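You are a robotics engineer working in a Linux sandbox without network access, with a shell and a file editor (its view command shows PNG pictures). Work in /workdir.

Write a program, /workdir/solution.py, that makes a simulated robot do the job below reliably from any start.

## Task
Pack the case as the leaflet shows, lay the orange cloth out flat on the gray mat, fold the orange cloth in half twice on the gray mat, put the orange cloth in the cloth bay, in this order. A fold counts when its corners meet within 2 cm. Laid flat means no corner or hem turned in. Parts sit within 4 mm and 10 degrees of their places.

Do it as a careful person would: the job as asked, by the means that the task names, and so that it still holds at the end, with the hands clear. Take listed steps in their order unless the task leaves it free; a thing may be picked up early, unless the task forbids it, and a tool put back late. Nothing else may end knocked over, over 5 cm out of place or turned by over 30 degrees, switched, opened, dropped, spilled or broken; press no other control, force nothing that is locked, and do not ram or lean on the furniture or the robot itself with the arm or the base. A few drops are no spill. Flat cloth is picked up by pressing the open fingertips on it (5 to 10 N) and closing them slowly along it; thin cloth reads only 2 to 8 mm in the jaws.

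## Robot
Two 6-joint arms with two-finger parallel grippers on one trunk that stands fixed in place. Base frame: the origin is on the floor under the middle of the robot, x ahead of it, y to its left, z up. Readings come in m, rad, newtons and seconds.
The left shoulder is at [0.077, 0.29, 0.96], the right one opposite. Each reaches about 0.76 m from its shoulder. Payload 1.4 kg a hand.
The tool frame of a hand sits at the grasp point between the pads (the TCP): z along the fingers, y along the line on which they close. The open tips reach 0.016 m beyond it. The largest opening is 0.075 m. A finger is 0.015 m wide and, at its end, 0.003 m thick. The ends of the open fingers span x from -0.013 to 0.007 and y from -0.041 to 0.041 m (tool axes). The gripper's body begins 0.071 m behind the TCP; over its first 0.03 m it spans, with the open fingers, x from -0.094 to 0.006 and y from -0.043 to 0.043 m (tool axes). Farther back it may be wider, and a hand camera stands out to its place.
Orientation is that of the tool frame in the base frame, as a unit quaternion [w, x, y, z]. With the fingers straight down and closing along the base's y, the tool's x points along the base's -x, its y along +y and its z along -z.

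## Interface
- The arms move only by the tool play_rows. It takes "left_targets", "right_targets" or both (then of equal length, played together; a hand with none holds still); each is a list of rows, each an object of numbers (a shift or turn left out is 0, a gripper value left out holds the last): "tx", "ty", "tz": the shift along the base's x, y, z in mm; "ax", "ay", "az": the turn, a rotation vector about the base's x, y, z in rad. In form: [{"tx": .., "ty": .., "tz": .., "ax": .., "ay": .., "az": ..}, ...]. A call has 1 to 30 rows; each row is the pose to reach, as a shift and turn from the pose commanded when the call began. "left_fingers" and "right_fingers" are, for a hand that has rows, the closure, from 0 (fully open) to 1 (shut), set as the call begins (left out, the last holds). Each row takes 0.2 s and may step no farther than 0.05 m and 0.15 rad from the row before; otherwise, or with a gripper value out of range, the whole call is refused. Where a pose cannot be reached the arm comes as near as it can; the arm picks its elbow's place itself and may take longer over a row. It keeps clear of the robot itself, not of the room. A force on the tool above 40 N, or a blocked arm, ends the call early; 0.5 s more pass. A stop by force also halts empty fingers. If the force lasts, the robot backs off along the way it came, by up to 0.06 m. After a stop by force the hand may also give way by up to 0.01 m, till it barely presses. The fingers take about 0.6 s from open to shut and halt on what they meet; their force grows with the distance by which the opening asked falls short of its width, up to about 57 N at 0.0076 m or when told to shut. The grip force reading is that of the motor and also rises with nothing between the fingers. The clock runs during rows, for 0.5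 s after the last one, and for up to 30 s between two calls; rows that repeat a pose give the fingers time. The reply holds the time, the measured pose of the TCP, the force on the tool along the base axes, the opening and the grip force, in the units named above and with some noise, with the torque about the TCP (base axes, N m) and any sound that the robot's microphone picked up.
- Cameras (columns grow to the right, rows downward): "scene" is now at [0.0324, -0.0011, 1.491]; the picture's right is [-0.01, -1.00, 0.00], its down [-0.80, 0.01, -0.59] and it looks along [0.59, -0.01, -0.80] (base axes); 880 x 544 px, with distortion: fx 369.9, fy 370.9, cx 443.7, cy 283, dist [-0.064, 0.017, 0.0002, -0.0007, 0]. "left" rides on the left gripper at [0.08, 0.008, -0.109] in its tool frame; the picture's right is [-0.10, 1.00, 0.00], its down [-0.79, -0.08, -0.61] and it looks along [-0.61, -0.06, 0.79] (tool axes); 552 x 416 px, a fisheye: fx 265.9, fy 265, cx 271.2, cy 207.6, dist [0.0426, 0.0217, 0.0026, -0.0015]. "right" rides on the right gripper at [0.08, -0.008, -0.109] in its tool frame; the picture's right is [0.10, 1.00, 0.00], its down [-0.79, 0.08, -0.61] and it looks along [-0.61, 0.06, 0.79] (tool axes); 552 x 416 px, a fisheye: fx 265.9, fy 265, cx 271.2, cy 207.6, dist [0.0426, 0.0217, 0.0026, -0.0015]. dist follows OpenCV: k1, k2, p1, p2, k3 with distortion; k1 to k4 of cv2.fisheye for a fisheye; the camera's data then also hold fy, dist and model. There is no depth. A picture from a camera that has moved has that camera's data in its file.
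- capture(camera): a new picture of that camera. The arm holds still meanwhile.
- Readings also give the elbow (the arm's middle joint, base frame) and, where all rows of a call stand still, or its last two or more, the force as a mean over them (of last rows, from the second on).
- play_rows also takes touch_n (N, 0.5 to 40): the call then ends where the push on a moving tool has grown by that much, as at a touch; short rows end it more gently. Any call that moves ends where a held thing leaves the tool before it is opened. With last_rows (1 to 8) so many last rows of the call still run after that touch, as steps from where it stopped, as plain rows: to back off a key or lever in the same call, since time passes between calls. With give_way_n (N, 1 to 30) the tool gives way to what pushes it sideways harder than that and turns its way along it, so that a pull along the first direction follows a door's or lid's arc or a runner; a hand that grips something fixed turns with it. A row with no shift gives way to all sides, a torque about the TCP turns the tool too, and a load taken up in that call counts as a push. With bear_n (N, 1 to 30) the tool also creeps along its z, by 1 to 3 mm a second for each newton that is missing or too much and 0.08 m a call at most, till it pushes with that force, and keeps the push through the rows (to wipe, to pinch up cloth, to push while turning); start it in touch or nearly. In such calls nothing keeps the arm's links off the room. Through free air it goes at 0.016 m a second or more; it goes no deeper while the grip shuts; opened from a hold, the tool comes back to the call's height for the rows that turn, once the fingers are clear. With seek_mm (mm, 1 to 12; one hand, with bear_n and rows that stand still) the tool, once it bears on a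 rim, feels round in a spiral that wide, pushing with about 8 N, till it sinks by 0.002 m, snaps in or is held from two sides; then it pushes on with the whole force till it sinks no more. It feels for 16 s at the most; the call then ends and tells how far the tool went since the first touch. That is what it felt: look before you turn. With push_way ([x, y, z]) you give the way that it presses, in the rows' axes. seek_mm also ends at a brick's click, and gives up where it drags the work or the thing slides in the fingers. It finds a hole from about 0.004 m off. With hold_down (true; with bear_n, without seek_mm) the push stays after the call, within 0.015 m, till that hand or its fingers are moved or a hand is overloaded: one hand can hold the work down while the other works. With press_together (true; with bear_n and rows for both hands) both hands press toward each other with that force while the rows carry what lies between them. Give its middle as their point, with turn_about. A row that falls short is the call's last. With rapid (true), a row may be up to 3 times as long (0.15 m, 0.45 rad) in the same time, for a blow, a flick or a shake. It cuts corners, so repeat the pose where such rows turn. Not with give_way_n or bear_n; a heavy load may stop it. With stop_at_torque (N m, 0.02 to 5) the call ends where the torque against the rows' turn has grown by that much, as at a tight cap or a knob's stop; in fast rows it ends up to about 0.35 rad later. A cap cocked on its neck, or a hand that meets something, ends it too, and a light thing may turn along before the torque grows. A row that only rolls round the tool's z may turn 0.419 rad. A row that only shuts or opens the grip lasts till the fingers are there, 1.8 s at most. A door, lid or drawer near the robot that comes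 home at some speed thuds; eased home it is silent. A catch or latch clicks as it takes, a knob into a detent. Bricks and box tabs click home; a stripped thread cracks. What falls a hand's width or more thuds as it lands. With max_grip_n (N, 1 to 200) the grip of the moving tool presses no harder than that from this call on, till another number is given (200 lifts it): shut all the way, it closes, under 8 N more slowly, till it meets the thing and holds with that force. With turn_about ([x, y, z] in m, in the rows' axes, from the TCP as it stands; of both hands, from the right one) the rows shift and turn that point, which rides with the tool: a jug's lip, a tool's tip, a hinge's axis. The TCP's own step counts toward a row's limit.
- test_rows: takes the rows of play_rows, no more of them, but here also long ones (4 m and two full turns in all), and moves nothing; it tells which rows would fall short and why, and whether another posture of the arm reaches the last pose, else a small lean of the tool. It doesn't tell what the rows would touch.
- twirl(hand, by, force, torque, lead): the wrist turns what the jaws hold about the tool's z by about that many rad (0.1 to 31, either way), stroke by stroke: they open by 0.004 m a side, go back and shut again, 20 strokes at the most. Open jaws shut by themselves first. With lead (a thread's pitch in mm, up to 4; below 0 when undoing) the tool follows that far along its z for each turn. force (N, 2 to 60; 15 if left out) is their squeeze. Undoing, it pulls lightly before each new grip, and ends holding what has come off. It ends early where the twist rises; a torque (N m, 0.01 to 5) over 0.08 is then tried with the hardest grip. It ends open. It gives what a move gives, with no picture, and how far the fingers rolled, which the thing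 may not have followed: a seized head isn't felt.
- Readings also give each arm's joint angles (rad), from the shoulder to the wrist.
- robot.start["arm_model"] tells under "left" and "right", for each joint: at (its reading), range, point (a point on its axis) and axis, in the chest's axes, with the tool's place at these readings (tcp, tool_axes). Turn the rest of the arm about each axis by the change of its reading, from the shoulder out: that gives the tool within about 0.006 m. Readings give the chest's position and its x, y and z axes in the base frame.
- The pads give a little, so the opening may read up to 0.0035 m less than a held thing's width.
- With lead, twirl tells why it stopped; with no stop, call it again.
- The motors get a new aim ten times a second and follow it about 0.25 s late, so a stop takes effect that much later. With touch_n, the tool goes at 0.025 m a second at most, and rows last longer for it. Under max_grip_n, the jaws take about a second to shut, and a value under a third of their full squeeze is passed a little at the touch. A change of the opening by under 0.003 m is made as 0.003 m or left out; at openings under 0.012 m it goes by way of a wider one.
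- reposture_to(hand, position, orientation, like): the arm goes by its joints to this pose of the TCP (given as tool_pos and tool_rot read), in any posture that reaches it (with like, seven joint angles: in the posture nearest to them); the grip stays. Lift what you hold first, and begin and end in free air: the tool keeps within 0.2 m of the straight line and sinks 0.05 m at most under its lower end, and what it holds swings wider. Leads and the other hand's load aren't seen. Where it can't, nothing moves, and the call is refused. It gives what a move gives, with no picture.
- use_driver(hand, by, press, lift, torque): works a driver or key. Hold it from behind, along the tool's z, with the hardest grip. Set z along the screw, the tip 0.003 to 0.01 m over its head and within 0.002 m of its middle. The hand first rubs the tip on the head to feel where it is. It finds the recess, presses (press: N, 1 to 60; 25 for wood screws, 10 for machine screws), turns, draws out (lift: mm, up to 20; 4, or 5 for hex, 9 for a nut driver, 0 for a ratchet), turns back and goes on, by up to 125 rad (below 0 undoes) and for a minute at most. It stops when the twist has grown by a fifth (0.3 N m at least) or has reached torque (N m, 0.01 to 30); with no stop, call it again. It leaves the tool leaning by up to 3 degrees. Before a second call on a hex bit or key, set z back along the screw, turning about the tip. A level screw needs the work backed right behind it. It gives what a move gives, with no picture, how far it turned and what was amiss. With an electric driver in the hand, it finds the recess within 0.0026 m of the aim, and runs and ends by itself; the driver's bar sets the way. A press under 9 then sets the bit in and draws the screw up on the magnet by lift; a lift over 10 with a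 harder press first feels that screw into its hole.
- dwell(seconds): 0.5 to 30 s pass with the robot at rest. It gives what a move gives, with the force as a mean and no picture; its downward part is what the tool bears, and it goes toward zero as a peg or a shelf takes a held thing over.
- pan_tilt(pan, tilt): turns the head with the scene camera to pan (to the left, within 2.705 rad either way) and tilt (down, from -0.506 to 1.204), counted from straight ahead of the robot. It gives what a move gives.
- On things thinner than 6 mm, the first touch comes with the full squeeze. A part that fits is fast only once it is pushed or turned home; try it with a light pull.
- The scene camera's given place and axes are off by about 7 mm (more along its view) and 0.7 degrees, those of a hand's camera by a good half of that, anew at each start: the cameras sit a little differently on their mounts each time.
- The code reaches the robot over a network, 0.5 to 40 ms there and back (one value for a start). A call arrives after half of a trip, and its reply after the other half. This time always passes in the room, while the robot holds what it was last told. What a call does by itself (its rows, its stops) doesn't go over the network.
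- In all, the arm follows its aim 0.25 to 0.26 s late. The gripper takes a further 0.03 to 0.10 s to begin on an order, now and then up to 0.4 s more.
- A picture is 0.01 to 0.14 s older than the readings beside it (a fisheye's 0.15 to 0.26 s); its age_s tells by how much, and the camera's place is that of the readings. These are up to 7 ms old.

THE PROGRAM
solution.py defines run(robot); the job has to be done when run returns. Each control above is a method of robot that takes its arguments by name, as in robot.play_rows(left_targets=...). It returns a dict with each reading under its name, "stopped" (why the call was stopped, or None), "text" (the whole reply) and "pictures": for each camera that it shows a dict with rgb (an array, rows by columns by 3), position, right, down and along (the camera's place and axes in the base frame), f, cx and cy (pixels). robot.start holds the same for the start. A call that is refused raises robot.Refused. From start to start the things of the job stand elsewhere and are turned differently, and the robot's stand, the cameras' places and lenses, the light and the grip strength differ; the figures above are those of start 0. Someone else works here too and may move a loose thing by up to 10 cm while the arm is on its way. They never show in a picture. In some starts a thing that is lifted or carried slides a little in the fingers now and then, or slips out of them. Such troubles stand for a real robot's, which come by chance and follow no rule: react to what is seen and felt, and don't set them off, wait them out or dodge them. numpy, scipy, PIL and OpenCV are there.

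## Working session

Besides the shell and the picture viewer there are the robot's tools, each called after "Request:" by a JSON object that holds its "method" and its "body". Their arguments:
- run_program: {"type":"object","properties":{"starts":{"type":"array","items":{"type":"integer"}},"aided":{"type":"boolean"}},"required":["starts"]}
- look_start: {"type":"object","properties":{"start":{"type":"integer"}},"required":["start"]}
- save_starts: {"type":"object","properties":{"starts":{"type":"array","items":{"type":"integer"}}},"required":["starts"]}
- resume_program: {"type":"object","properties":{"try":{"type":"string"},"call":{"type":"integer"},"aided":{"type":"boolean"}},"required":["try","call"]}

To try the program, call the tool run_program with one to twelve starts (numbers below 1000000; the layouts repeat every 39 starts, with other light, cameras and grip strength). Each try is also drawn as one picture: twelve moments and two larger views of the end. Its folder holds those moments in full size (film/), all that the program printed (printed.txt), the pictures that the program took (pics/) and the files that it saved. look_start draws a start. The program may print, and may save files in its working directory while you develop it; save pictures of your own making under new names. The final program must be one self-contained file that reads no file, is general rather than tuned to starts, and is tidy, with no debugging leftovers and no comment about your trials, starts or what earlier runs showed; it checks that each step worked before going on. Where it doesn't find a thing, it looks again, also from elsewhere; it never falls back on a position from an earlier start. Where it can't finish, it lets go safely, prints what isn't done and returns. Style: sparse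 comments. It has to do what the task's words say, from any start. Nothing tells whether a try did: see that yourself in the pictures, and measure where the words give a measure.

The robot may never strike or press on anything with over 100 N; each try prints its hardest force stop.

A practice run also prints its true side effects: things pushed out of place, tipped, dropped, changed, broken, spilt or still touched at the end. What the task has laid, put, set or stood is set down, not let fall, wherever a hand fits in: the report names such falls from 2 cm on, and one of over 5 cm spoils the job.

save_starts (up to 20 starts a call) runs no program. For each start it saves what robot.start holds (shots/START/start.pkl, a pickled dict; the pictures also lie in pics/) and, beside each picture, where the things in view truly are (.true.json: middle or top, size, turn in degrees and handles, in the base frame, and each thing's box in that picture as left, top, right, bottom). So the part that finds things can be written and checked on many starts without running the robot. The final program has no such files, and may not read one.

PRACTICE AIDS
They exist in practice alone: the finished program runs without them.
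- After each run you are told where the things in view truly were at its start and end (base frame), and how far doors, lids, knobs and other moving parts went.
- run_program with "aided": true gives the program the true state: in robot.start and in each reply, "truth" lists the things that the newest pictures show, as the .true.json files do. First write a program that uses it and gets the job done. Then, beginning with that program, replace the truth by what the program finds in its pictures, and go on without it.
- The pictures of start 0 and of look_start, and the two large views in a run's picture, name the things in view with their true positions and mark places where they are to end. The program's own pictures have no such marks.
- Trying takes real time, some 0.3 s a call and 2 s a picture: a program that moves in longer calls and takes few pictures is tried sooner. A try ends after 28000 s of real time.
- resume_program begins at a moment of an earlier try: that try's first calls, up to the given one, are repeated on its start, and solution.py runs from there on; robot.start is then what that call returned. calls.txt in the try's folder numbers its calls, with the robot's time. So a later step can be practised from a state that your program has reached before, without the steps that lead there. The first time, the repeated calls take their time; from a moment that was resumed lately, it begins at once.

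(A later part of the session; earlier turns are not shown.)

```bash
cd /workdir && wc -l src/*.py && cat src/j_cloth.py
```

```text
   246 src/a_geom.py
   268 src/b_edges.py
   421 src/c_arm.py
   131 src/d_parts.py
   168 src/e_find.py
   157 src/f_plan.py
   387 src/g_pack.py
   165 src/h_pinch.py
   107 src/i_outline.py
   252 src/j_cloth.py
  2302 total


SIDE, FROM_HEM, FROM_SIDE, EMPTY = 0.265, 0.023, 0.012, 0.0006


def curve(start, end, height, shape):
    """Points from the start to the end, by rows of the share of the way and the share of the height."""
    runs, heights = np.array(shape, float).T
    return start + np.outer(runs, end - start) + np.outer(heights * height, UP)


RISING = ((0, 0), (0, 0.12), (0.1, 0.4), (0.3, 0.7), (0.6, 0.95), (1, 1))
TRAILING = ((0, 1.04), (0.1, 0.93), (0.29, 0.7), (0.5, 0.45), (0.73, 0.22), (0.93, 0.1), (1.03, 0.07), (1, 0))
DRAGGING = ((0, 0), (0.1, 0.6), (0.35, 1), (0.65, 1), (1.03, 0.8), (1, 0))
TURNING = ((0, 0), (0.08, 0.25), (0.24, 0.62), (0.42, 0.94), (0.58, 1), (0.74, 0.72), (0.9, 0.3), (1, 0))


class Grip:
    """Where to pinch a corner so that the ridge in the fingers runs along its hem to the next corner, or the last."""

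    def __init__(self, corner, onward):
        self.along = unit(corner.inward + (1 if onward else -1) * np.cross(corner.inward, UP))
        self.into = unit(corner.inward - (1 if onward else -1) * np.cross(corner.inward, UP))
        self.point = corner.point + FROM_HEM * self.into + FROM_SIDE * self.along


class Hands:
    """Both hands' ways with the cloth."""

    def __init__(self, rig, bodies):
        guard = np.mgrid[0.176:0.177, -0.44:0.441:0.011, TABLE_Z:0.87:0.012].reshape(3, -1).T
        self.rig, self.site, self.room = rig, rig.site, Room(rig.site, [guard, *bodies])
        self.arms = (rig.left, rig.right)
        self.mat = rig.site.poses["mat"][:3, 3] + TABLE_Z * UP
        self.outline, self.wary = None, True

    def stand_by(self, arms):
        """Sends the hands to the sides of the mat, where their cameras look at it."""
        goals = {}
        for arm in arms:
            post = vec(0.27, self.mat[1] + 0.02 + 0.34 * arm.side, 0.975)
            bearing = heading_of(post - arm.base)
            yaw = np.clip(heading_of(self.mat - post), bearing - 1.7, bearing + 1.7)
            poses = [pose(post, facing_down(yaw, lean)) for lean in (0.55, 0.48, 0.4, 0.3, 0.1)]
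            goals[arm] = next((T for T in poses if arm.ease(T) > 0.02), poses[-1])
        self.rig.go(goals, OPEN)

    def survey(self, sides=False):
        self.outline = Outline(self.rig.scene(), self.site)
        self.truth = true_cloth(self.rig)  # DEV
        if sides:
            self.outline.compare([Outline(self.rig.look(arm), self.site) for arm in self.arms])
        log('area %.3f' % (self.outline.area / SIDE ** 2), ' '.join('%s(%d,%d a%d f%.1f p%d)' % ('x' if self.truth is None or self.truth[0] is None or (d := np.linalg.norm((self.truth[0] - c.point)[:, :2], axis=1)).min() > 0.01 else d.argmin(), *(c.point - self.mat)[:2] * 1000, np.degrees(c.angle), c.flaw, c.parallax * 1000) for c in self.outline.corners), (sides_of(q) * 1000).astype(int) if (q := self.outline.quad()) else '')  # DEV
        return self.outline

    @staticmethod
    def check(stopped):
        if stopped:
            raise Setback(stopped)

    def bear(self, handling, k, steps, opening=None):
        """Presses down near one of the points, by steps of a shift for each hand and a force."""
        self.rig.play({arm: [pressing(arm, handling.pose(arm, k, shifts.get(arm, 0) - 0.002 * UP), newtons)
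                             for shifts, newtons in steps] for arm in handling.arms}, opening, free=False)

    def press(self, handling, newtons):
        """Comes down on the first points, unless the cloth no longer lies there as it was seen."""
        rig, arms = self.rig, handling.arms
        if not np.isfinite(handling.cost):
            raise Setback("the cloth is out of reach")
        log('press', [(a.name, ((handling.routes[a][0] - self.mat) * 1000).astype(int)[:2].tolist(), handling.angles[a][0].round(2).tolist(), handling.angles[a][-1].round(2).tolist()) for a in arms], 'cost', handling.cost)  # DEV
        self.check(rig.go(handling.above(self.room, 0, 0.17, 0.06), handling.opening))
        self.check(rig.play(rig.lines({arm: [T] for arm, T in handling.above(self.room, 0, 0.09).items()}, 0.03, 1)))
        change = max(self.outline.mismatch(rig.look(arm), handling.routes[arm][0], 0.05) for arm in arms)
        log('  change', change)  # DEV
        self.check(rig.play(rig.lines({arm: [handling.pose(arm, 0, height * UP) for height in (0.03, 0.012, 0.005)]
                                       for arm in arms}, 0.03, 1)))
        self.bear(handling, 0, [({}, newtons * share) for share in (0, 0.5, 1, 1)])
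        for a in arms: log('  pressed', a.name, 'miss', (gap(handling.pose(a, 0), a.T) * 1000).round(1)[:3], 'F', a.force)  # DEV
        for a in arms * PICS: rig.robot.capture(camera=a.name)  # DEV

    def shut(self, handling, k=0, inward=None, newtons=7.0):
        """Closes the pressing fingers; given the way inward, the outer ones alone move and plough up all the layers."""
        steps = 1 if inward is None else int(np.ceil(handling.opening / 0.011))
        shifts = {arm: way * handling.opening / 2 for arm, way in (inward or {}).items()}
        for share in np.arange(1, steps + 1) / steps:
            self.bear(handling, k, [({arm: shift * share for arm, shift in shifts.items()}, newtons)],
                      handling.opening * (1 - share))
        handling.shift(shifts)

    def pinch(self, handling, inward=None):
        self.press(handling, 7.0)
        self.shut(handling, 0, inward)
        self.rig.play(self.rig.lines(handling.poses([0], 0.001 * UP), rest=1), free=False)
        for a in handling.arms: log('  shut', a.name, a.width, a.squeeze)  # DEV
        for a in handling.arms * PICS: self.rig.robot.capture(camera=a.name)  # DEV
        if any(arm.width < EMPTY for arm in handling.arms):
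            self.open_out(handling, 0, {arm: -way for arm, way in (inward or {}).items()})
            self.withdraw(handling, 0)
            raise Setback("the cloth was not pinched")

    def carry(self, handling, first=1, last=None, step=0.025):
        """Follows the routes; after a stop, from the next point on."""
        last = handling.count - 1 if last is None else last
        for _ in range(3):
            stopped = self.rig.play(self.rig.lines(handling.poses(range(first, last + 1)), step, 1))
            for a in handling.arms: log('  carried', a.name, a.width, a.squeeze, 'miss', (gap(handling.pose(a, last), a.T) * 1000).round(1)[:3], 'F', a.force)  # DEV
            if not stopped:
                return
            nearest = np.argmin(sum(np.linalg.norm(route - arm.at, axis=1) for arm, route in handling.routes.items()))
            first = int(np.clip(nearest + 1, first, last))
        raise Setback(stopped)

    def open_out(self, handling, k, outward, newtons=3.0):
        """Bears down and opens so that the outer fingers alone move, which draws the ridges flat."""
        handling.shift({arm: (self.site.floor(route[k]) - route[k][2]) * UP for arm, route in handling.routes.items()})
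        self.bear(handling, k, [({}, 0), ({}, newtons)])
        for a in handling.arms * PICS: self.rig.robot.capture(camera=a.name)  # DEV
        shifts = {arm: way * handling.opening / 2 for arm, way in outward.items()}
        for share in (0.5, 1):
            self.bear(handling, k, [({arm: shift * share for arm, shift in shifts.items()}, newtons)], handling.opening * share)
        handling.shift(shifts)
        for a in handling.arms * PICS: self.rig.robot.capture(camera=a.name)  # DEV

    def slide(self, handling, k, shifts, newtons=3.0):
        count = int(np.ceil(max(map(norm, shifts.values())) / 0.006))
        self.bear(handling, k, [({arm: shift * share for arm, shift in shifts.items()}, newtons)
                                for share in np.r_[np.linspace(0, 1, count + 1), 1]])
        for a in handling.arms: log('  slid', a.name, ((apply(a.T, NIB) - handling.routes[a][k]) * 1000).round(), (shifts[a] * 1000).round(), a.force)  # DEV
        handling.shift({arm: 0.7 * shift for arm, shift in shifts.items()})

    def withdraw(self, handling, k=-1):
        rig, arms = self.rig, handling.arms
        near, far = handling.above(self.room, k, 0.09), handling.above(self.room, k, 0.17, 0.06)
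        rig.play(rig.lines({arm: [handling.pose(arm, k, 0.03 * UP), near[arm], far[arm]] for arm in arms}))
        self.stand_by(arms)


class Spreader:
    """Lays the cloth out flat on the mat."""

    def __init__(self, hands):
        self.hands, self.rig, self.room = hands, hands.rig, hands.room
        self.centre = np.clip(vec(0.385, 0.065, TABLE_Z), hands.mat - (0.04, 0.055, 0), hands.mat + (0.025, 0.055, 0))

    def dragging(self, grip, goal, partner):
        """One hand presses on a corner and slides it over the table, till its hem points to another place."""
        shares = np.linspace(0, 1, 4)
        turns = shares * wrap(heading_of(partner - goal) - heading_of(grip.along))
        route = grip.point + np.outer(shares, goal - grip.point)
        return min((Handling(self.room, {arm: route}, {arm: heading_of(grip.into)}, {arm: turns}, opening=0.02, rolls=(0,))
                    for arm in self.hands.arms), key=lambda handling: handling.cost)

    def drag(self, handling):
        (arm,), rig = handling.arms, self.rig
        self.hands.press(handling, 4.0)
        marks = [shifted(T, -0.002 * UP) for T in handling.poses(range(handling.count))[arm]]
        path = [pressing(arm, nudged(T, share * gap(T, on)), 4.0) for T, on, count in zip(marks, marks[1:], rig.counts(marks, 0.012))
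                for share in np.arange(1, count + 1) / count]
        rig.play({arm: path + path[-1:]}, free=False)
        log('  dragged', ((apply(arm.T, NIB) - handling.routes[arm][-1]) * 1000).round(), arm.force)  # DEV
        self.hands.withdraw(handling)

    def lifting(self, left, right):
        """Both hands take a corner each and lift the cloth, to lay it so that the same face is up at these corners."""
        grips = dict(zip(self.hands.arms, (left, right)))
        ahead = vec(np.sign(np.cross(left.along, left.into)[2]), 0, 0)
        span = min(norm(left.point - right.point), SIDE - 2 * FROM_SIDE - 0.02)
        routes, turns = {}, {}
        for arm, grip in grips.items():
            beside = self.centre + (0, arm.side * span / 2, 0)
            routes[arm] = [*curve(grip.point, beside + 0.05 * ahead, SIDE * 1.04, RISING), beside - 0.04 * ahead + 0.12 * UP,
                           beside - 0.12 * ahead + (0, 0.01 * arm.side, 0)]
            turns[arm] = vec(0, 0, 0.25, 0.6, 0.9, 1, 1, 1) * wrap(-arm.side * np.pi / 2 - heading_of(grip.along))
        handling = Handling(self.room, routes, {arm: heading_of(grip.into) for arm, grip in grips.items()}, turns, slack=0.3)
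        handling.ahead = ahead
        return handling

    def stretch(self, handling):
        """Moves the hands apart till the cloth between them holds them back; returns how far apart they are then."""
        rig, (left, right) = self.rig, handling.arms
        span = norm(handling.routes[left][5] - handling.routes[right][5])
        for more in np.arange(0.012, 0.36 - span, 0.012):
            poses = {arm: handling.pose(arm, 5, (0, arm.side * more / 2, 0)) for arm in handling.arms}
            stopped = rig.play(rig.lines({arm: [T] for arm, T in poses.items()}, rest=1), free=False)
            behind = sum(arm.side * (apply(poses[arm], NIB) - apply(arm.T, NIB))[1] for arm in handling.arms)
            if stopped or behind > 0.009 or min(left.width, right.width) < EMPTY:
                log('   stretch', span + more, 'behind', behind, left.width, right.width)  # DEV
                return span + more - behind
        return 0.36

    def lay(self, lift):
        hands, arms = self.hands, lift.arms
        hands.pinch(lift)
        hands.carry(lift, 1, 5, 0.03)
        span = self.stretch(lift)
        for _ in range(PICS): self.rig.scene(); true_cloth(self.rig, 'hanging')  # DEV
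        beside = {arm: self.centre + (0, arm.side * (span / 2 - 0.001), 0.003) for arm in arms}
        routes = {arm: curve(beside[arm] + 0.15 * lift.ahead, beside[arm] - 0.103 * lift.ahead, SIDE - 0.01, TRAILING) for arm in arms}
        rest = {arm: np.full(8, lift.angles[arm][0][0] + lift.turns[arm][-1] - lift.angles[arm][-1][0]) for arm in arms}
        down = Handling(self.room, routes, turns=rest, held={arm: lift.angles[arm][-1] for arm in arms},
                        slides={arm: -0.022 * lift.ahead for arm in arms})
        log('down', down.cost, [down.angles[a][-1].round(2).tolist() for a in down.arms])  # DEV
        hands.carry(down, 0)
        for _ in range(PICS): self.rig.scene(); true_cloth(self.rig, 'landed')  # DEV
        hands.open_out(down, -1, {arm: -lift.ahead for arm in arms})
        hands.slide(down, -1, {arm: -0.008 * lift.ahead + (0, 0.008 * arm.side, 0) for arm in arms})
        hands.withdraw(down)

    def smoothing(self, first, second):
        """Both hands press on a corner each and slide apart."""
        corners = dict(zip(self.hands.arms, sorted((first, second), key=lambda corner: -corner.point[1])))
        points = {arm: corner.point + 0.018 * corner.inward for arm, corner in corners.items()}
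        return Handling(self.room, {arm: [point] for arm, point in points.items()},
                        {arm: heading_of(point - arm.base) + np.pi / 2 for arm, point in points.items()},
                        slides={arm: -0.028 * corner.inward for arm, corner in corners.items()}, opening=0.012, slack=0.9)

    def smooth(self, handling):
        self.hands.press(handling, 3.0)
        self.hands.slide(handling, 0, handling.slides)
        self.hands.withdraw(handling)

    @staticmethod
    def pairs(outline):
        """Pairs of corners that may be the ends of one hem, the likeliest first, each with its doubt."""
        ranked = [(first.doubt + second.doubt + abs(outline.along(first, second) - 0.25) / 0.05, first, second)
                  for first, second in itertools.permutations(outline.corners, 2)
                  if 0.07 < norm(first.point - second.point) < 1.45 * SIDE]
        return sorted(ranked, key=lambda pair: pair[0])

    def rearrange(self, outline):
        """Lifts and lays the cloth by its likeliest hem, or first draws that hem within reach of both hands."""
        best = (np.inf, None)
        pairs = self.pairs(outline)[:3]
        log('pairs', [(round(float(d), 1), outline.corners.index(a), outline.corners.index(b)) for d, a, b in pairs])  # DEV
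        for doubt, first, second in pairs:
            if doubt + 0.3 >= best[0]:
                break
            grips = Grip(first, True), Grip(second, False)
            for lift in (self.lifting(*grips), self.lifting(*grips[::-1])):
                best = min(best, (doubt + 0.3 * lift.cost, self.lay, lift), key=lambda option: option[0])
                log('  lift', lift.cost)  # DEV
            if best[0] > doubt + 1.5 and outline.area < 0.6 * SIDE ** 2:
                right, left = sorted(grips, key=lambda grip: grip.point[1])
                goal = vec(np.clip(left.point[0] + 0.06, 0.3, 0.43), max(min(left.point[1] - 0.22, 0.0), self.hands.mat[1] - 0.16), TABLE_Z)
                if norm(goal - right.point) > 0.05:
                    drag = self.dragging(right, goal, left.point)
                    best = min(best, (doubt + 1.5 + 0.1 * drag.cost, self.drag, drag), key=lambda option: option[0])
        if best[1] is None:
            raise Setback("no corner of the cloth is in reach")
        log('DO', best[1].__name__, best[0])  # DEV
        best[1](best[2])
```

```bash
cd /workdir && cat src/h_pinch.py src/i_outline.py devtail.py
```

```text
NIB, JAWS = vec(0.0, 0.0, 0.014), 0.03
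STIFFNESS = vec(75, 75, 75, 15, 15, 15)
# The hand as balls (tool x, y, z, radius), and the arm's as shares of its links (link, share, radius).
HAND_BALLS = np.array([(x, y, -0.085, 0.026) for x in (-0.076, -0.044, -0.012) for y in (-0.032, 0.0, 0.032)]
                      + [(-0.044, 0, -0.135, 0.04), (-0.03, 0, -0.045, 0.038), (-0.008, 0, -0.008, 0.022),
                         (0.045, 0, -0.118, 0.01), (0.086, 0, -0.116, 0.016)])
ARM_BALLS = ((0, 0.3, 0.055), (0, 0.65, 0.055), (1, 0.0, 0.055), (1, 0.35, 0.045), (1, 0.7, 0.045), (2, 0.0, 0.05),
             (2, 1.0, 0.053))
RADII = np.r_[HAND_BALLS[:, 3], [ball[2] for ball in ARM_BALLS]].astype(np.float32)
LEANS, ROLLS = (-0.3, -0.15, 0.0, 0.15, 0.3, 0.45, 0.6, 0.72), (-0.5, -0.25, 0.0, 0.25, 0.5)


def heading_of(way):
    return float(np.arctan2(way[1], way[0]))


def towards(angle):
    return vec(np.cos(angle), np.sin(angle), 0.0)


def nib_poses(point, angles):
    """For rows of yaw, lean and roll: the tool's poses that have the lowest edge of the shut fingertips at the point."""
    R = Rotation.from_euler("ZYX", np.reshape(angles, (-1, 3)) * (1, -1, -1)).as_matrix() @ DOWN
    T = np.tile(np.eye(4), (len(R), 1, 1))
    T[:, :3, :3] = R
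    T[:, :3, 3] = point - R @ NIB - (R[:, 2] @ (FINGER_FACE[:2] - NIB).T).min(1)[:, None] * UP
    return T


def balls_of(arm, T):
    """The middles of the balls that stand for the arm, for each of the tool's poses."""
    joints = arm.chain.postures(T)[2]
    links = [joints[:, k] * (1 - share) + joints[:, k + 1] * share for k, share, _ in ARM_BALLS]
    hand = HAND_BALLS[:, :3] @ T[:, :3, :3].transpose(0, 2, 1) + T[:, None, :3, 3]
    return np.concatenate([hand, np.stack(links, 1)], 1).astype(np.float32)


def arms_apart(first, second):
    """The least gap between two arms, for each pose of the one with each of the other."""
    a, b = first.reshape(-1, 3) - first[0, 0], second.reshape(-1, 3) - first[0, 0]
    distance = np.sqrt(np.maximum(dot(a, a)[:, None] + dot(b, b) - 2 * a @ b.T, 0))
    return (distance.reshape(len(first), len(RADII), len(second), -1) - RADII[:, None, None] - RADII).min((1, 3))


class Stances:
    """The ways in which a hand can have its tips at a point and slide on: rows of yaw, lean and roll, each with a cost."""

    def __init__(self, arm, point, angles, cost, slide=None):
        self.arm, self.point, self.slides = arm, point, [np.zeros(3)] + ([] if slide is None else [slide])
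        margin = np.min([self._margins(nib_poses(point + slide, angles)) for slide in self.slides], 0)
        cost = cost + 0.4 * (np.maximum(0.3 - margin, 0) / 0.25) ** 2
        keep = np.flatnonzero(margin > 0.07)
        keep = keep[np.argsort(cost[keep])][:120]
        self.angles, self.T, self.cost = angles[keep], nib_poses(point, angles)[keep], cost[keep]

    def _margins(self, T):
        q, bend, _ = self.arm.chain.postures(T)
        q, limits = q - self.arm.errors[:6], self.arm.chain.limits
        return np.minimum(np.minimum(q - limits[:, 0], limits[:, 1] - q).min(1), bend - 0.34)

    def sound(self, k, room, opening, rise):
        near, poses = room.around(self.point, 0.3), [shifted(self.T[k], slide) for slide in self.slides]
        return (all(room.clearance(T, opening, near)[0] > 0.009 and room.over_case(T, opening) and self.arm.ease(T) > 0
                    for T in poses) and (not rise or self.arm.ease(shifted(poses[-1], rise * UP)) > -0.03))


def best_stances(choices, room, opening, rise=0.0):
    """The cheapest stance of each hand that keeps it clear of the room and the other arm, and the cost of them."""
    if not all(len(choice.cost) for choice in choices):
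        return None, np.inf
    total = choices[0].cost[:, None] + (choices[1].cost if len(choices) > 1 else 0.0)
    if len(choices) > 1:
        apart = arms_apart(*(balls_of(choice.arm, choice.T) for choice in choices))
        total = np.where(apart > 0.02, total + (np.maximum(0.045 - apart, 0) / 0.02) ** 2, np.inf)
    while np.isfinite(total.min()):
        picks = np.unravel_index(np.argmin(total), total.shape)
        unsound = [n for n, choice in enumerate(choices) if not choice.sound(picks[n], room, opening, rise)]
        if not unsound:
            return [choice.angles[k] for choice, k in zip(choices, picks)], float(total.min())
        for n in unsound:
            np.moveaxis(total, n, 0)[picks[n]] = np.inf
    return None, np.inf


class Handling:
    """How one or two hands pinch the cloth at the first of their points and carry it through the others.

    closings are the headings along which the fingers should close, turns how far the cloth has turned at each point;
    held gives the stances of hands that hold it already, slides how far they go on from the last point."""

    def __init__(self, room, routes, closings=None, turns=None, held=None, slides=None, opening=JAWS, slack=0.45,
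                 rolls=ROLLS):
        self.arms, self.opening, self.slides, self.rolls, self.cost = list(routes), opening, slides or {}, rolls, np.inf
        self.routes = {arm: np.array(route) for arm, route in routes.items()}
        self.count = len(self.routes[self.arms[0]])
        self.turns = turns or {arm: np.zeros(self.count) for arm in self.arms}
        starts = [([held[arm] for arm in self.arms], 0.0)] if held else self._starts(room, closings, slack)
        for first, cost in starts:
            angles, cost = self._follow(room, first, cost)
            if cost < self.cost:
                self.cost, self.angles = cost, {arm: np.array(angles)[:, n] for n, arm in enumerate(self.arms)}

    def _starts(self, room, closings, slack):
        grid = np.array(list(itertools.product(np.linspace(-slack, slack, 7), LEANS, (0.0,))))
        cost = (grid[:, 0] / slack) ** 2 + (grid[:, 1] / 0.9) ** 2
        slides = self.slides if self.count == 1 else {}
        choices = [[Stances(arm, self.routes[arm][0], grid + (wrap(closings[arm] + turn), 0, 0), cost, slides.get(arm))
                    for turn in (-np.pi / 2, np.pi / 2)] for arm in self.arms]
        return sorted((best_stances(both, room, self.opening, 0.03) for both in itertools.product(*choices)),
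                      key=lambda start: start[1])

    def _follow(self, room, first, total):
        angles = [first]
        for k in range(1, self.count):
            if total >= self.cost:
                return None, np.inf
            choices, last = [], k == self.count - 1
            for n, arm in enumerate(self.arms):
                wanted, before = vec(first[n][0] + self.turns[arm][k], 0, 0), angles[-1][n]
                steps = np.r_[-0.8, -0.4, -0.2, 0, 0.2, 0.4, 0.8, wanted[0] - before[0] + vec(-0.3, -0.15, 0, 0.15, 0.3)]
                options = np.array(list(itertools.product(before[0] + steps[np.abs(steps) < 1.1], LEANS, self.rolls)))
                change = options - before - (self.turns[arm][k] - self.turns[arm][k - 1], 0, 0)
                cost = ((options - wanted) / ((0.25, 0.8, 0.25) if last else (0.8, 1.0, 0.7))) ** 2 + (change / 0.9) ** 2
                choices.append(Stances(arm, self.routes[arm][k], options, cost.sum(1), self.slides.get(arm) if last else None))
            picks, cost = best_stances(choices, room, self.opening if last else 0.0, 0.03 * last)
            angles.append(picks)
            total += cost * (1 if last else 1 / self.count)
        return angles, total

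    def dip(self, arm, way, roll):
        """Rolls the hand at its first point, so that the finger on this side is the lower one."""
        self.angles[arm][0, 2] += roll
        across = self.pose(arm, 0)[:3, 1]
        if across[2] * (across @ way) > 0:
            self.angles[arm][0, 2] -= 2 * roll

    def shift(self, shifts):
        for arm, shift in shifts.items():
            self.routes[arm] = self.routes[arm] + shift

    def pose(self, arm, k, shift=0.0):
        return nib_poses(self.routes[arm][k] + shift, self.angles[arm][k])[0]

    def poses(self, keys, shift=0.0):
        return {arm: [self.pose(arm, k, shift) for k in keys] for arm in self.arms}

    def above(self, room, k, height, back=0.0):
        """Poses over one of the points, drawn back toward the shoulders, turned as little as may be from those there."""
        grid = np.array(list(itertools.product((-0.3, 0, 0.3), LEANS, ROLLS)))
        choices = []
        for arm in self.arms:
            options = grid + (self.angles[arm][k][0], 0, 0)
            way = (self.routes[arm][k] - arm.base) * (1, 1, 0)
            point = self.routes[arm][k] + height * UP - unit(way) * np.clip(norm(way) - 0.27, 0, back)
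            choices.append(Stances(arm, point, options, np.sum((options - self.angles[arm][k]) ** 2, 1) / 0.2))
        picks = best_stances(choices, room, self.opening)[0] or [self.angles[arm][k] for arm in self.arms]
        return {choice.arm: nib_poses(choice.point, row)[0] for choice, row in zip(choices, picks)}


def pressing(arm, T, newtons):
    """Joint angles to command so that the tool at this pose bears down with that force."""
    q = arm.joints_for(T, arm.aimed)[0]
    return q - arm.chain.forward(q)[1][2] * newtons / STIFFNESS


def line_through(points):
    """The middle of some points, the way in which they run from first to last, and how far they stray from it."""
    middle = points.mean(0)
    _, spreads, axes = np.linalg.svd(points - middle, full_matrices=False)
    return middle, axes[0] * np.sign(axes[0] @ (points[-1] - points[0])), spreads[1] / np.sqrt(len(points))


def crossing(first, second):
    steps = np.linalg.lstsq(np.c_[first[1], -second[1]], second[0] - first[0], rcond=None)[0]
    return first[0] + steps[0] * first[1]


class Corner:
    """A point of an outline, with the straight sides that meet there; flaw is low for a corner of the hem."""

    def __init__(self, rim, index):
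        self.index, self.tip, self.parallax = index, rim[index], 0.0
        lines = [line_through(rim.take(index + way * np.arange(6, 34), 0, mode="wrap")) for way in (-1, 1)]
        self.sides = [line[1] for line in lines]
        self.inward = unit(sum(self.sides))
        self.angle = float(np.arccos(np.clip(self.sides[0] @ self.sides[1], -1, 1)))
        self.blunt = norm(crossing(*lines) - self.tip)
        self.point = crossing(*lines) if self.blunt < 0.006 else self.tip
        self.flaw = abs(self.angle - np.pi / 2) / 0.35 + max(self.blunt - 0.003, 0) / 0.004 + sum(
            line[2] for line in lines) / 0.002

    @property
    def doubt(self):
        return min(self.flaw, 6.0) + max(self.parallax - 0.007, 0) / 0.005


def orange_in(view, site, xs, ys, z):
    """Which points of a level plane the view shows as cloth, and which it shows at all."""
    shade, seen = from_above(view, shades(view, site), z, xs, ys)
    orange = seen & (shade[..., 1] > 0.33) & (shade[..., 2] < 0.1 - 0.6 * shade[..., 1])
    orange = cv2.morphologyEx(orange.astype(np.uint8), cv2.MORPH_OPEN, np.ones((3, 3)))
    return cv2.morphologyEx(orange, cv2.MORPH_CLOSE, np.ones((5, 5))) > 0, seen


def polygon_area(points):
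    return float(np.sum(np.cross(points, np.roll(points, -1, 0))[:, 2]) / 2)


class Outline:
    """The cloth's rim on a level plane, as a view shows it: points a millimetre apart, anticlockwise."""

    def __init__(self, view, site, z=TABLE_Z):
        middle = site.poses["mat"][:3, 3]
        self.xs, self.ys = middle[0] + np.arange(-0.26, 0.3, 0.001), middle[1] + np.arange(-0.56, 0.44, 0.001)
        self.site, self.z = site, z
        self.orange, seen = orange_in(view, site, self.xs, self.ys, z + 0.001)
        self.free = ndimage.minimum_filter(seen, 25, mode="constant")
        found = max(cv2.findContours(self.orange.astype(np.uint8), cv2.RETR_EXTERNAL, cv2.CHAIN_APPROX_NONE)[0],
                    key=cv2.contourArea, default=np.zeros((1, 1, 2), np.int32))
        self.area, self.corners = cv2.contourArea(found) * 1e-6, []
        if self.area < 0.002:
            return
        cells = found[:, 0, ::-1]
        rim = np.c_[self.xs[cells[:, 0]], self.ys[cells[:, 1]], np.full(len(cells), z)]
        rim = ndimage.gaussian_filter1d(rim, 1.0, 0, mode="wrap")
        rim = np.vstack([rim, rim[:1]])[::1 if polygon_area(rim) > 0 else -1]
        along = np.r_[0, np.cumsum(np.linalg.norm(np.diff(rim, axis=0), axis=1))]
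        self.rim = np.column_stack([np.interp(np.arange(0, along[-1], 0.001), along, rim[:, k]) for k in range(3)])
        self.middle = self.rim.mean(0)
        back, on = (unit(np.roll(self.rim, way * 16, 0) - self.rim) for way in (1, -1))
        sharp = np.where(np.cross(on, back)[:, 2] > 0, dot(back, on), -1)
        peaks = (sharp == ndimage.maximum_filter1d(sharp, 25, mode="wrap")) & (sharp > -0.8)
        self.corners = [Corner(self.rim, index) for index in np.flatnonzero(peaks & self.free[self._cells(self.rim)])]

    def compare(self, others):
        """Notes how far each corner lies from its like in the other outlines; that grows with its height."""
        for corner in self.corners:
            corner.parallax = min([min([norm(corner.tip - like.tip) for like in other.corners
                                        if like.inward @ corner.inward > 0.6] + [0.025])
                                   for other in others if other.free[self._cells(corner.tip)]], default=0.012)

    def _cells(self, points):
        cells = np.round((points[..., :2] - (self.xs[0], self.ys[0])) / 0.001).astype(int)
        return np.clip(cells[..., 0], 0, len(self.xs) - 1), np.clip(cells[..., 1], 0, len(self.ys) - 1)

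    def mismatch(self, view, point, reach):
        """The share of the plane near a point in which another view differs: there the cloth is raised, or has moved."""
        steps = np.arange(-reach, reach + 0.0005, 0.001)
        orange, seen = orange_in(view, self.site, point[0] + steps, point[1] + steps, self.z + 0.001)
        near = np.dstack(np.meshgrid(steps, steps, indexing="ij"))
        seen &= np.linalg.norm(near, axis=2) < reach
        return float(np.mean((orange != self.orange[self._cells(near + point[:2])])[seen])) if seen.mean() > 0.4 else 0.0

    def along(self, first, second):
        """How far it is along the rim from one corner on to another."""
        return (second.index - first.index) % len(self.rim) / 1000

    def quad(self):
        """The four corners that span the most, anticlockwise from the near right one; None unless they span the whole."""
        corners = max(itertools.combinations(self.corners, 4), default=None,
                      key=lambda four: polygon_area(np.array([corner.point for corner in four])))
        if corners is None or abs(polygon_area(np.array([corner.point for corner in corners])) / self.area - 1) > 0.12:
            return None
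        first = int(np.argmin([corner.point[0] + corner.point[1] for corner in corners]))
        return corners[first:] + corners[:first]


def sides_of(quad):
    """The lengths of the right, far, left and near sides."""
    return np.array([norm(quad[k - 3].point - quad[k].point) for k in range(4)])

# ---- dev only ----
import pickle, time as _time, traceback, os
_LOG=open('log.txt','w')
_now=[0.0,0]
def log(*a):
    _LOG.write('[%d %.0fs] '%(_now[1],_now[0])+' '.join(np.array2string(x,precision=4,suppress_small=True,max_line_width=250) if isinstance(x,np.ndarray) else ('%.4f'%x if isinstance(x,float) else str(x)) for x in a)+'\n'); _LOG.flush()
class Tap:
    def __init__(s,robot):
        s.r=robot; s.start=robot.start; s.Refused=robot.Refused; s.rec=[]; s.truth=robot.start.get('truth'); s.hook=None
    def __getattr__(s,n):
        f=getattr(s.r,n)
        def g(**k):
            _now[1]+=1
            r=f(**k); _now[0]=r.get('time',_now[0])
            if r.get('truth'): s.truth=r['truth']
            if r.get('stopped'): log('  STOP',r['stopped'][:250])
            for l in r.get('text','').split('\n'):
                if 'as far as the arm' in l and n!='test_rows': log('  SHORT',l[:200])
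            s.rec.append((n,k,r)); return r
        return g
def checkpoint(name,rig,**extra):
    rb=rig.robot; rig.robot=None
    try: pickle.dump((_now[1],dict(site=rig.site.__dict__,fix=rig.scene_fix,arms={n:{k:v for k,v in a.__dict__.items() if k!='chain'} for n,a in rig.arms.items()},start=rb.start0 if 'start0' in rb.__dict__ else rb.start,extra=extra)),open('cp_%s.pkl'%name,'wb'))
    finally: rig.robot=rb
    log('checkpoint',name,'call',_now[1])
def restore(robot,path):
    n,d=pickle.load(open(path,'rb')); now=robot.start; robot.start=d['start']; robot.start0=d['start']; rig=Rig(robot); _now[1]=n
    rig.site=Site.__new__(Site); rig.site.__dict__.update(d['site']); rig.scene_fix=d['fix']
    for k,a in rig.arms.items():
        a.__dict__.update(d['arms'][k])
        if 'aimed' not in d['arms'][k]: a.rest_at(a.command)
    return rig,d['extra']
_V={}; _look=Rig.look; _scene=Rig.scene
def _keep(rig,v):
    _V[_now[1]]=pack_views([v])[0]; _V['site']=rig.site.__dict__; return v
Rig.look=lambda self,*a,**k:_keep(self,_look(self,*a,**k))
Rig.scene=lambda self,*a,**k:_keep(self,_scene(self,*a,**k))
def run(robot):
    robot=Tap(robot); t=_time.time()
    try: experiment(robot)
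    except Exception:
        log(traceback.format_exc()); print(traceback.format_exc()[-600:])
    finally:
        log('wall',_time.time()-t); pickle.dump((robot.start,robot.rec),open('rec.pkl','wb')); pickle.dump(_V,open('views.pkl','wb'))
def pack_views(views): return [{k:v for k,v in w.__dict__.items() if k not in ('_tones','shades')} for w in views]
def unpack_views(ds):
    out=[]
    for d in ds:
        v=View.__new__(View); v.__dict__.update(d); v._tones={}; v.shades=None; out.append(v)
    return out
START=int(os.path.basename(os.getcwd()).split('start')[-1]) if 'start' in os.path.basename(os.getcwd()) else -1
def quick(robot):
    """calibration from the 008 runs, without the tour"""
    n,d=pickle.load(open('/workdir/runs/008_start%d/cp_cal.pkl'%START,'rb')); rig=Rig(robot)
    rig.site=Site.__new__(Site); rig.site.__dict__.update(d['site']); rig.scene_fix=d['fix']
    for k,a in rig.arms.items():
        for key in ('errors','cov','mount'): setattr(a,key,d['arms'][k][key])
    rig.go({arm: shifted(arm.T, (0, 0, max(0.0, 0.97 - arm.at[2]))) for arm in rig.arms.values()}, OPEN)
    rig.park(rig.arms.values()); rig.face(apply(rig.site.poses['mat'],(0,-0.06,TABLE_Z)))
    return rig
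def true_cloth(rig,note=''):
    T=rig.robot.truth; m=[t for t in rig.robot.start['truth'] if t['name']=='gray mat'][0]['top']
    c=[t for t in T if t['name']=='orange cloth']
    if not c: log(note,'cloth not in truth'); return None,None
    c=c[0]; own=np.array(c['own_corners'])-(m[0],m[1],0)
    log(note,'TRUE open',c['lies_open'],'top',c['top_z'],'corners',(own-(0,0,TABLE_Z)).round(3).__mul__(1000).astype(int).tolist())
    M=rig.site.poses['mat']
    return apply(M,own),apply(M,np.array(c['centre'])-(m[0],m[1],0))
PICS=0
```

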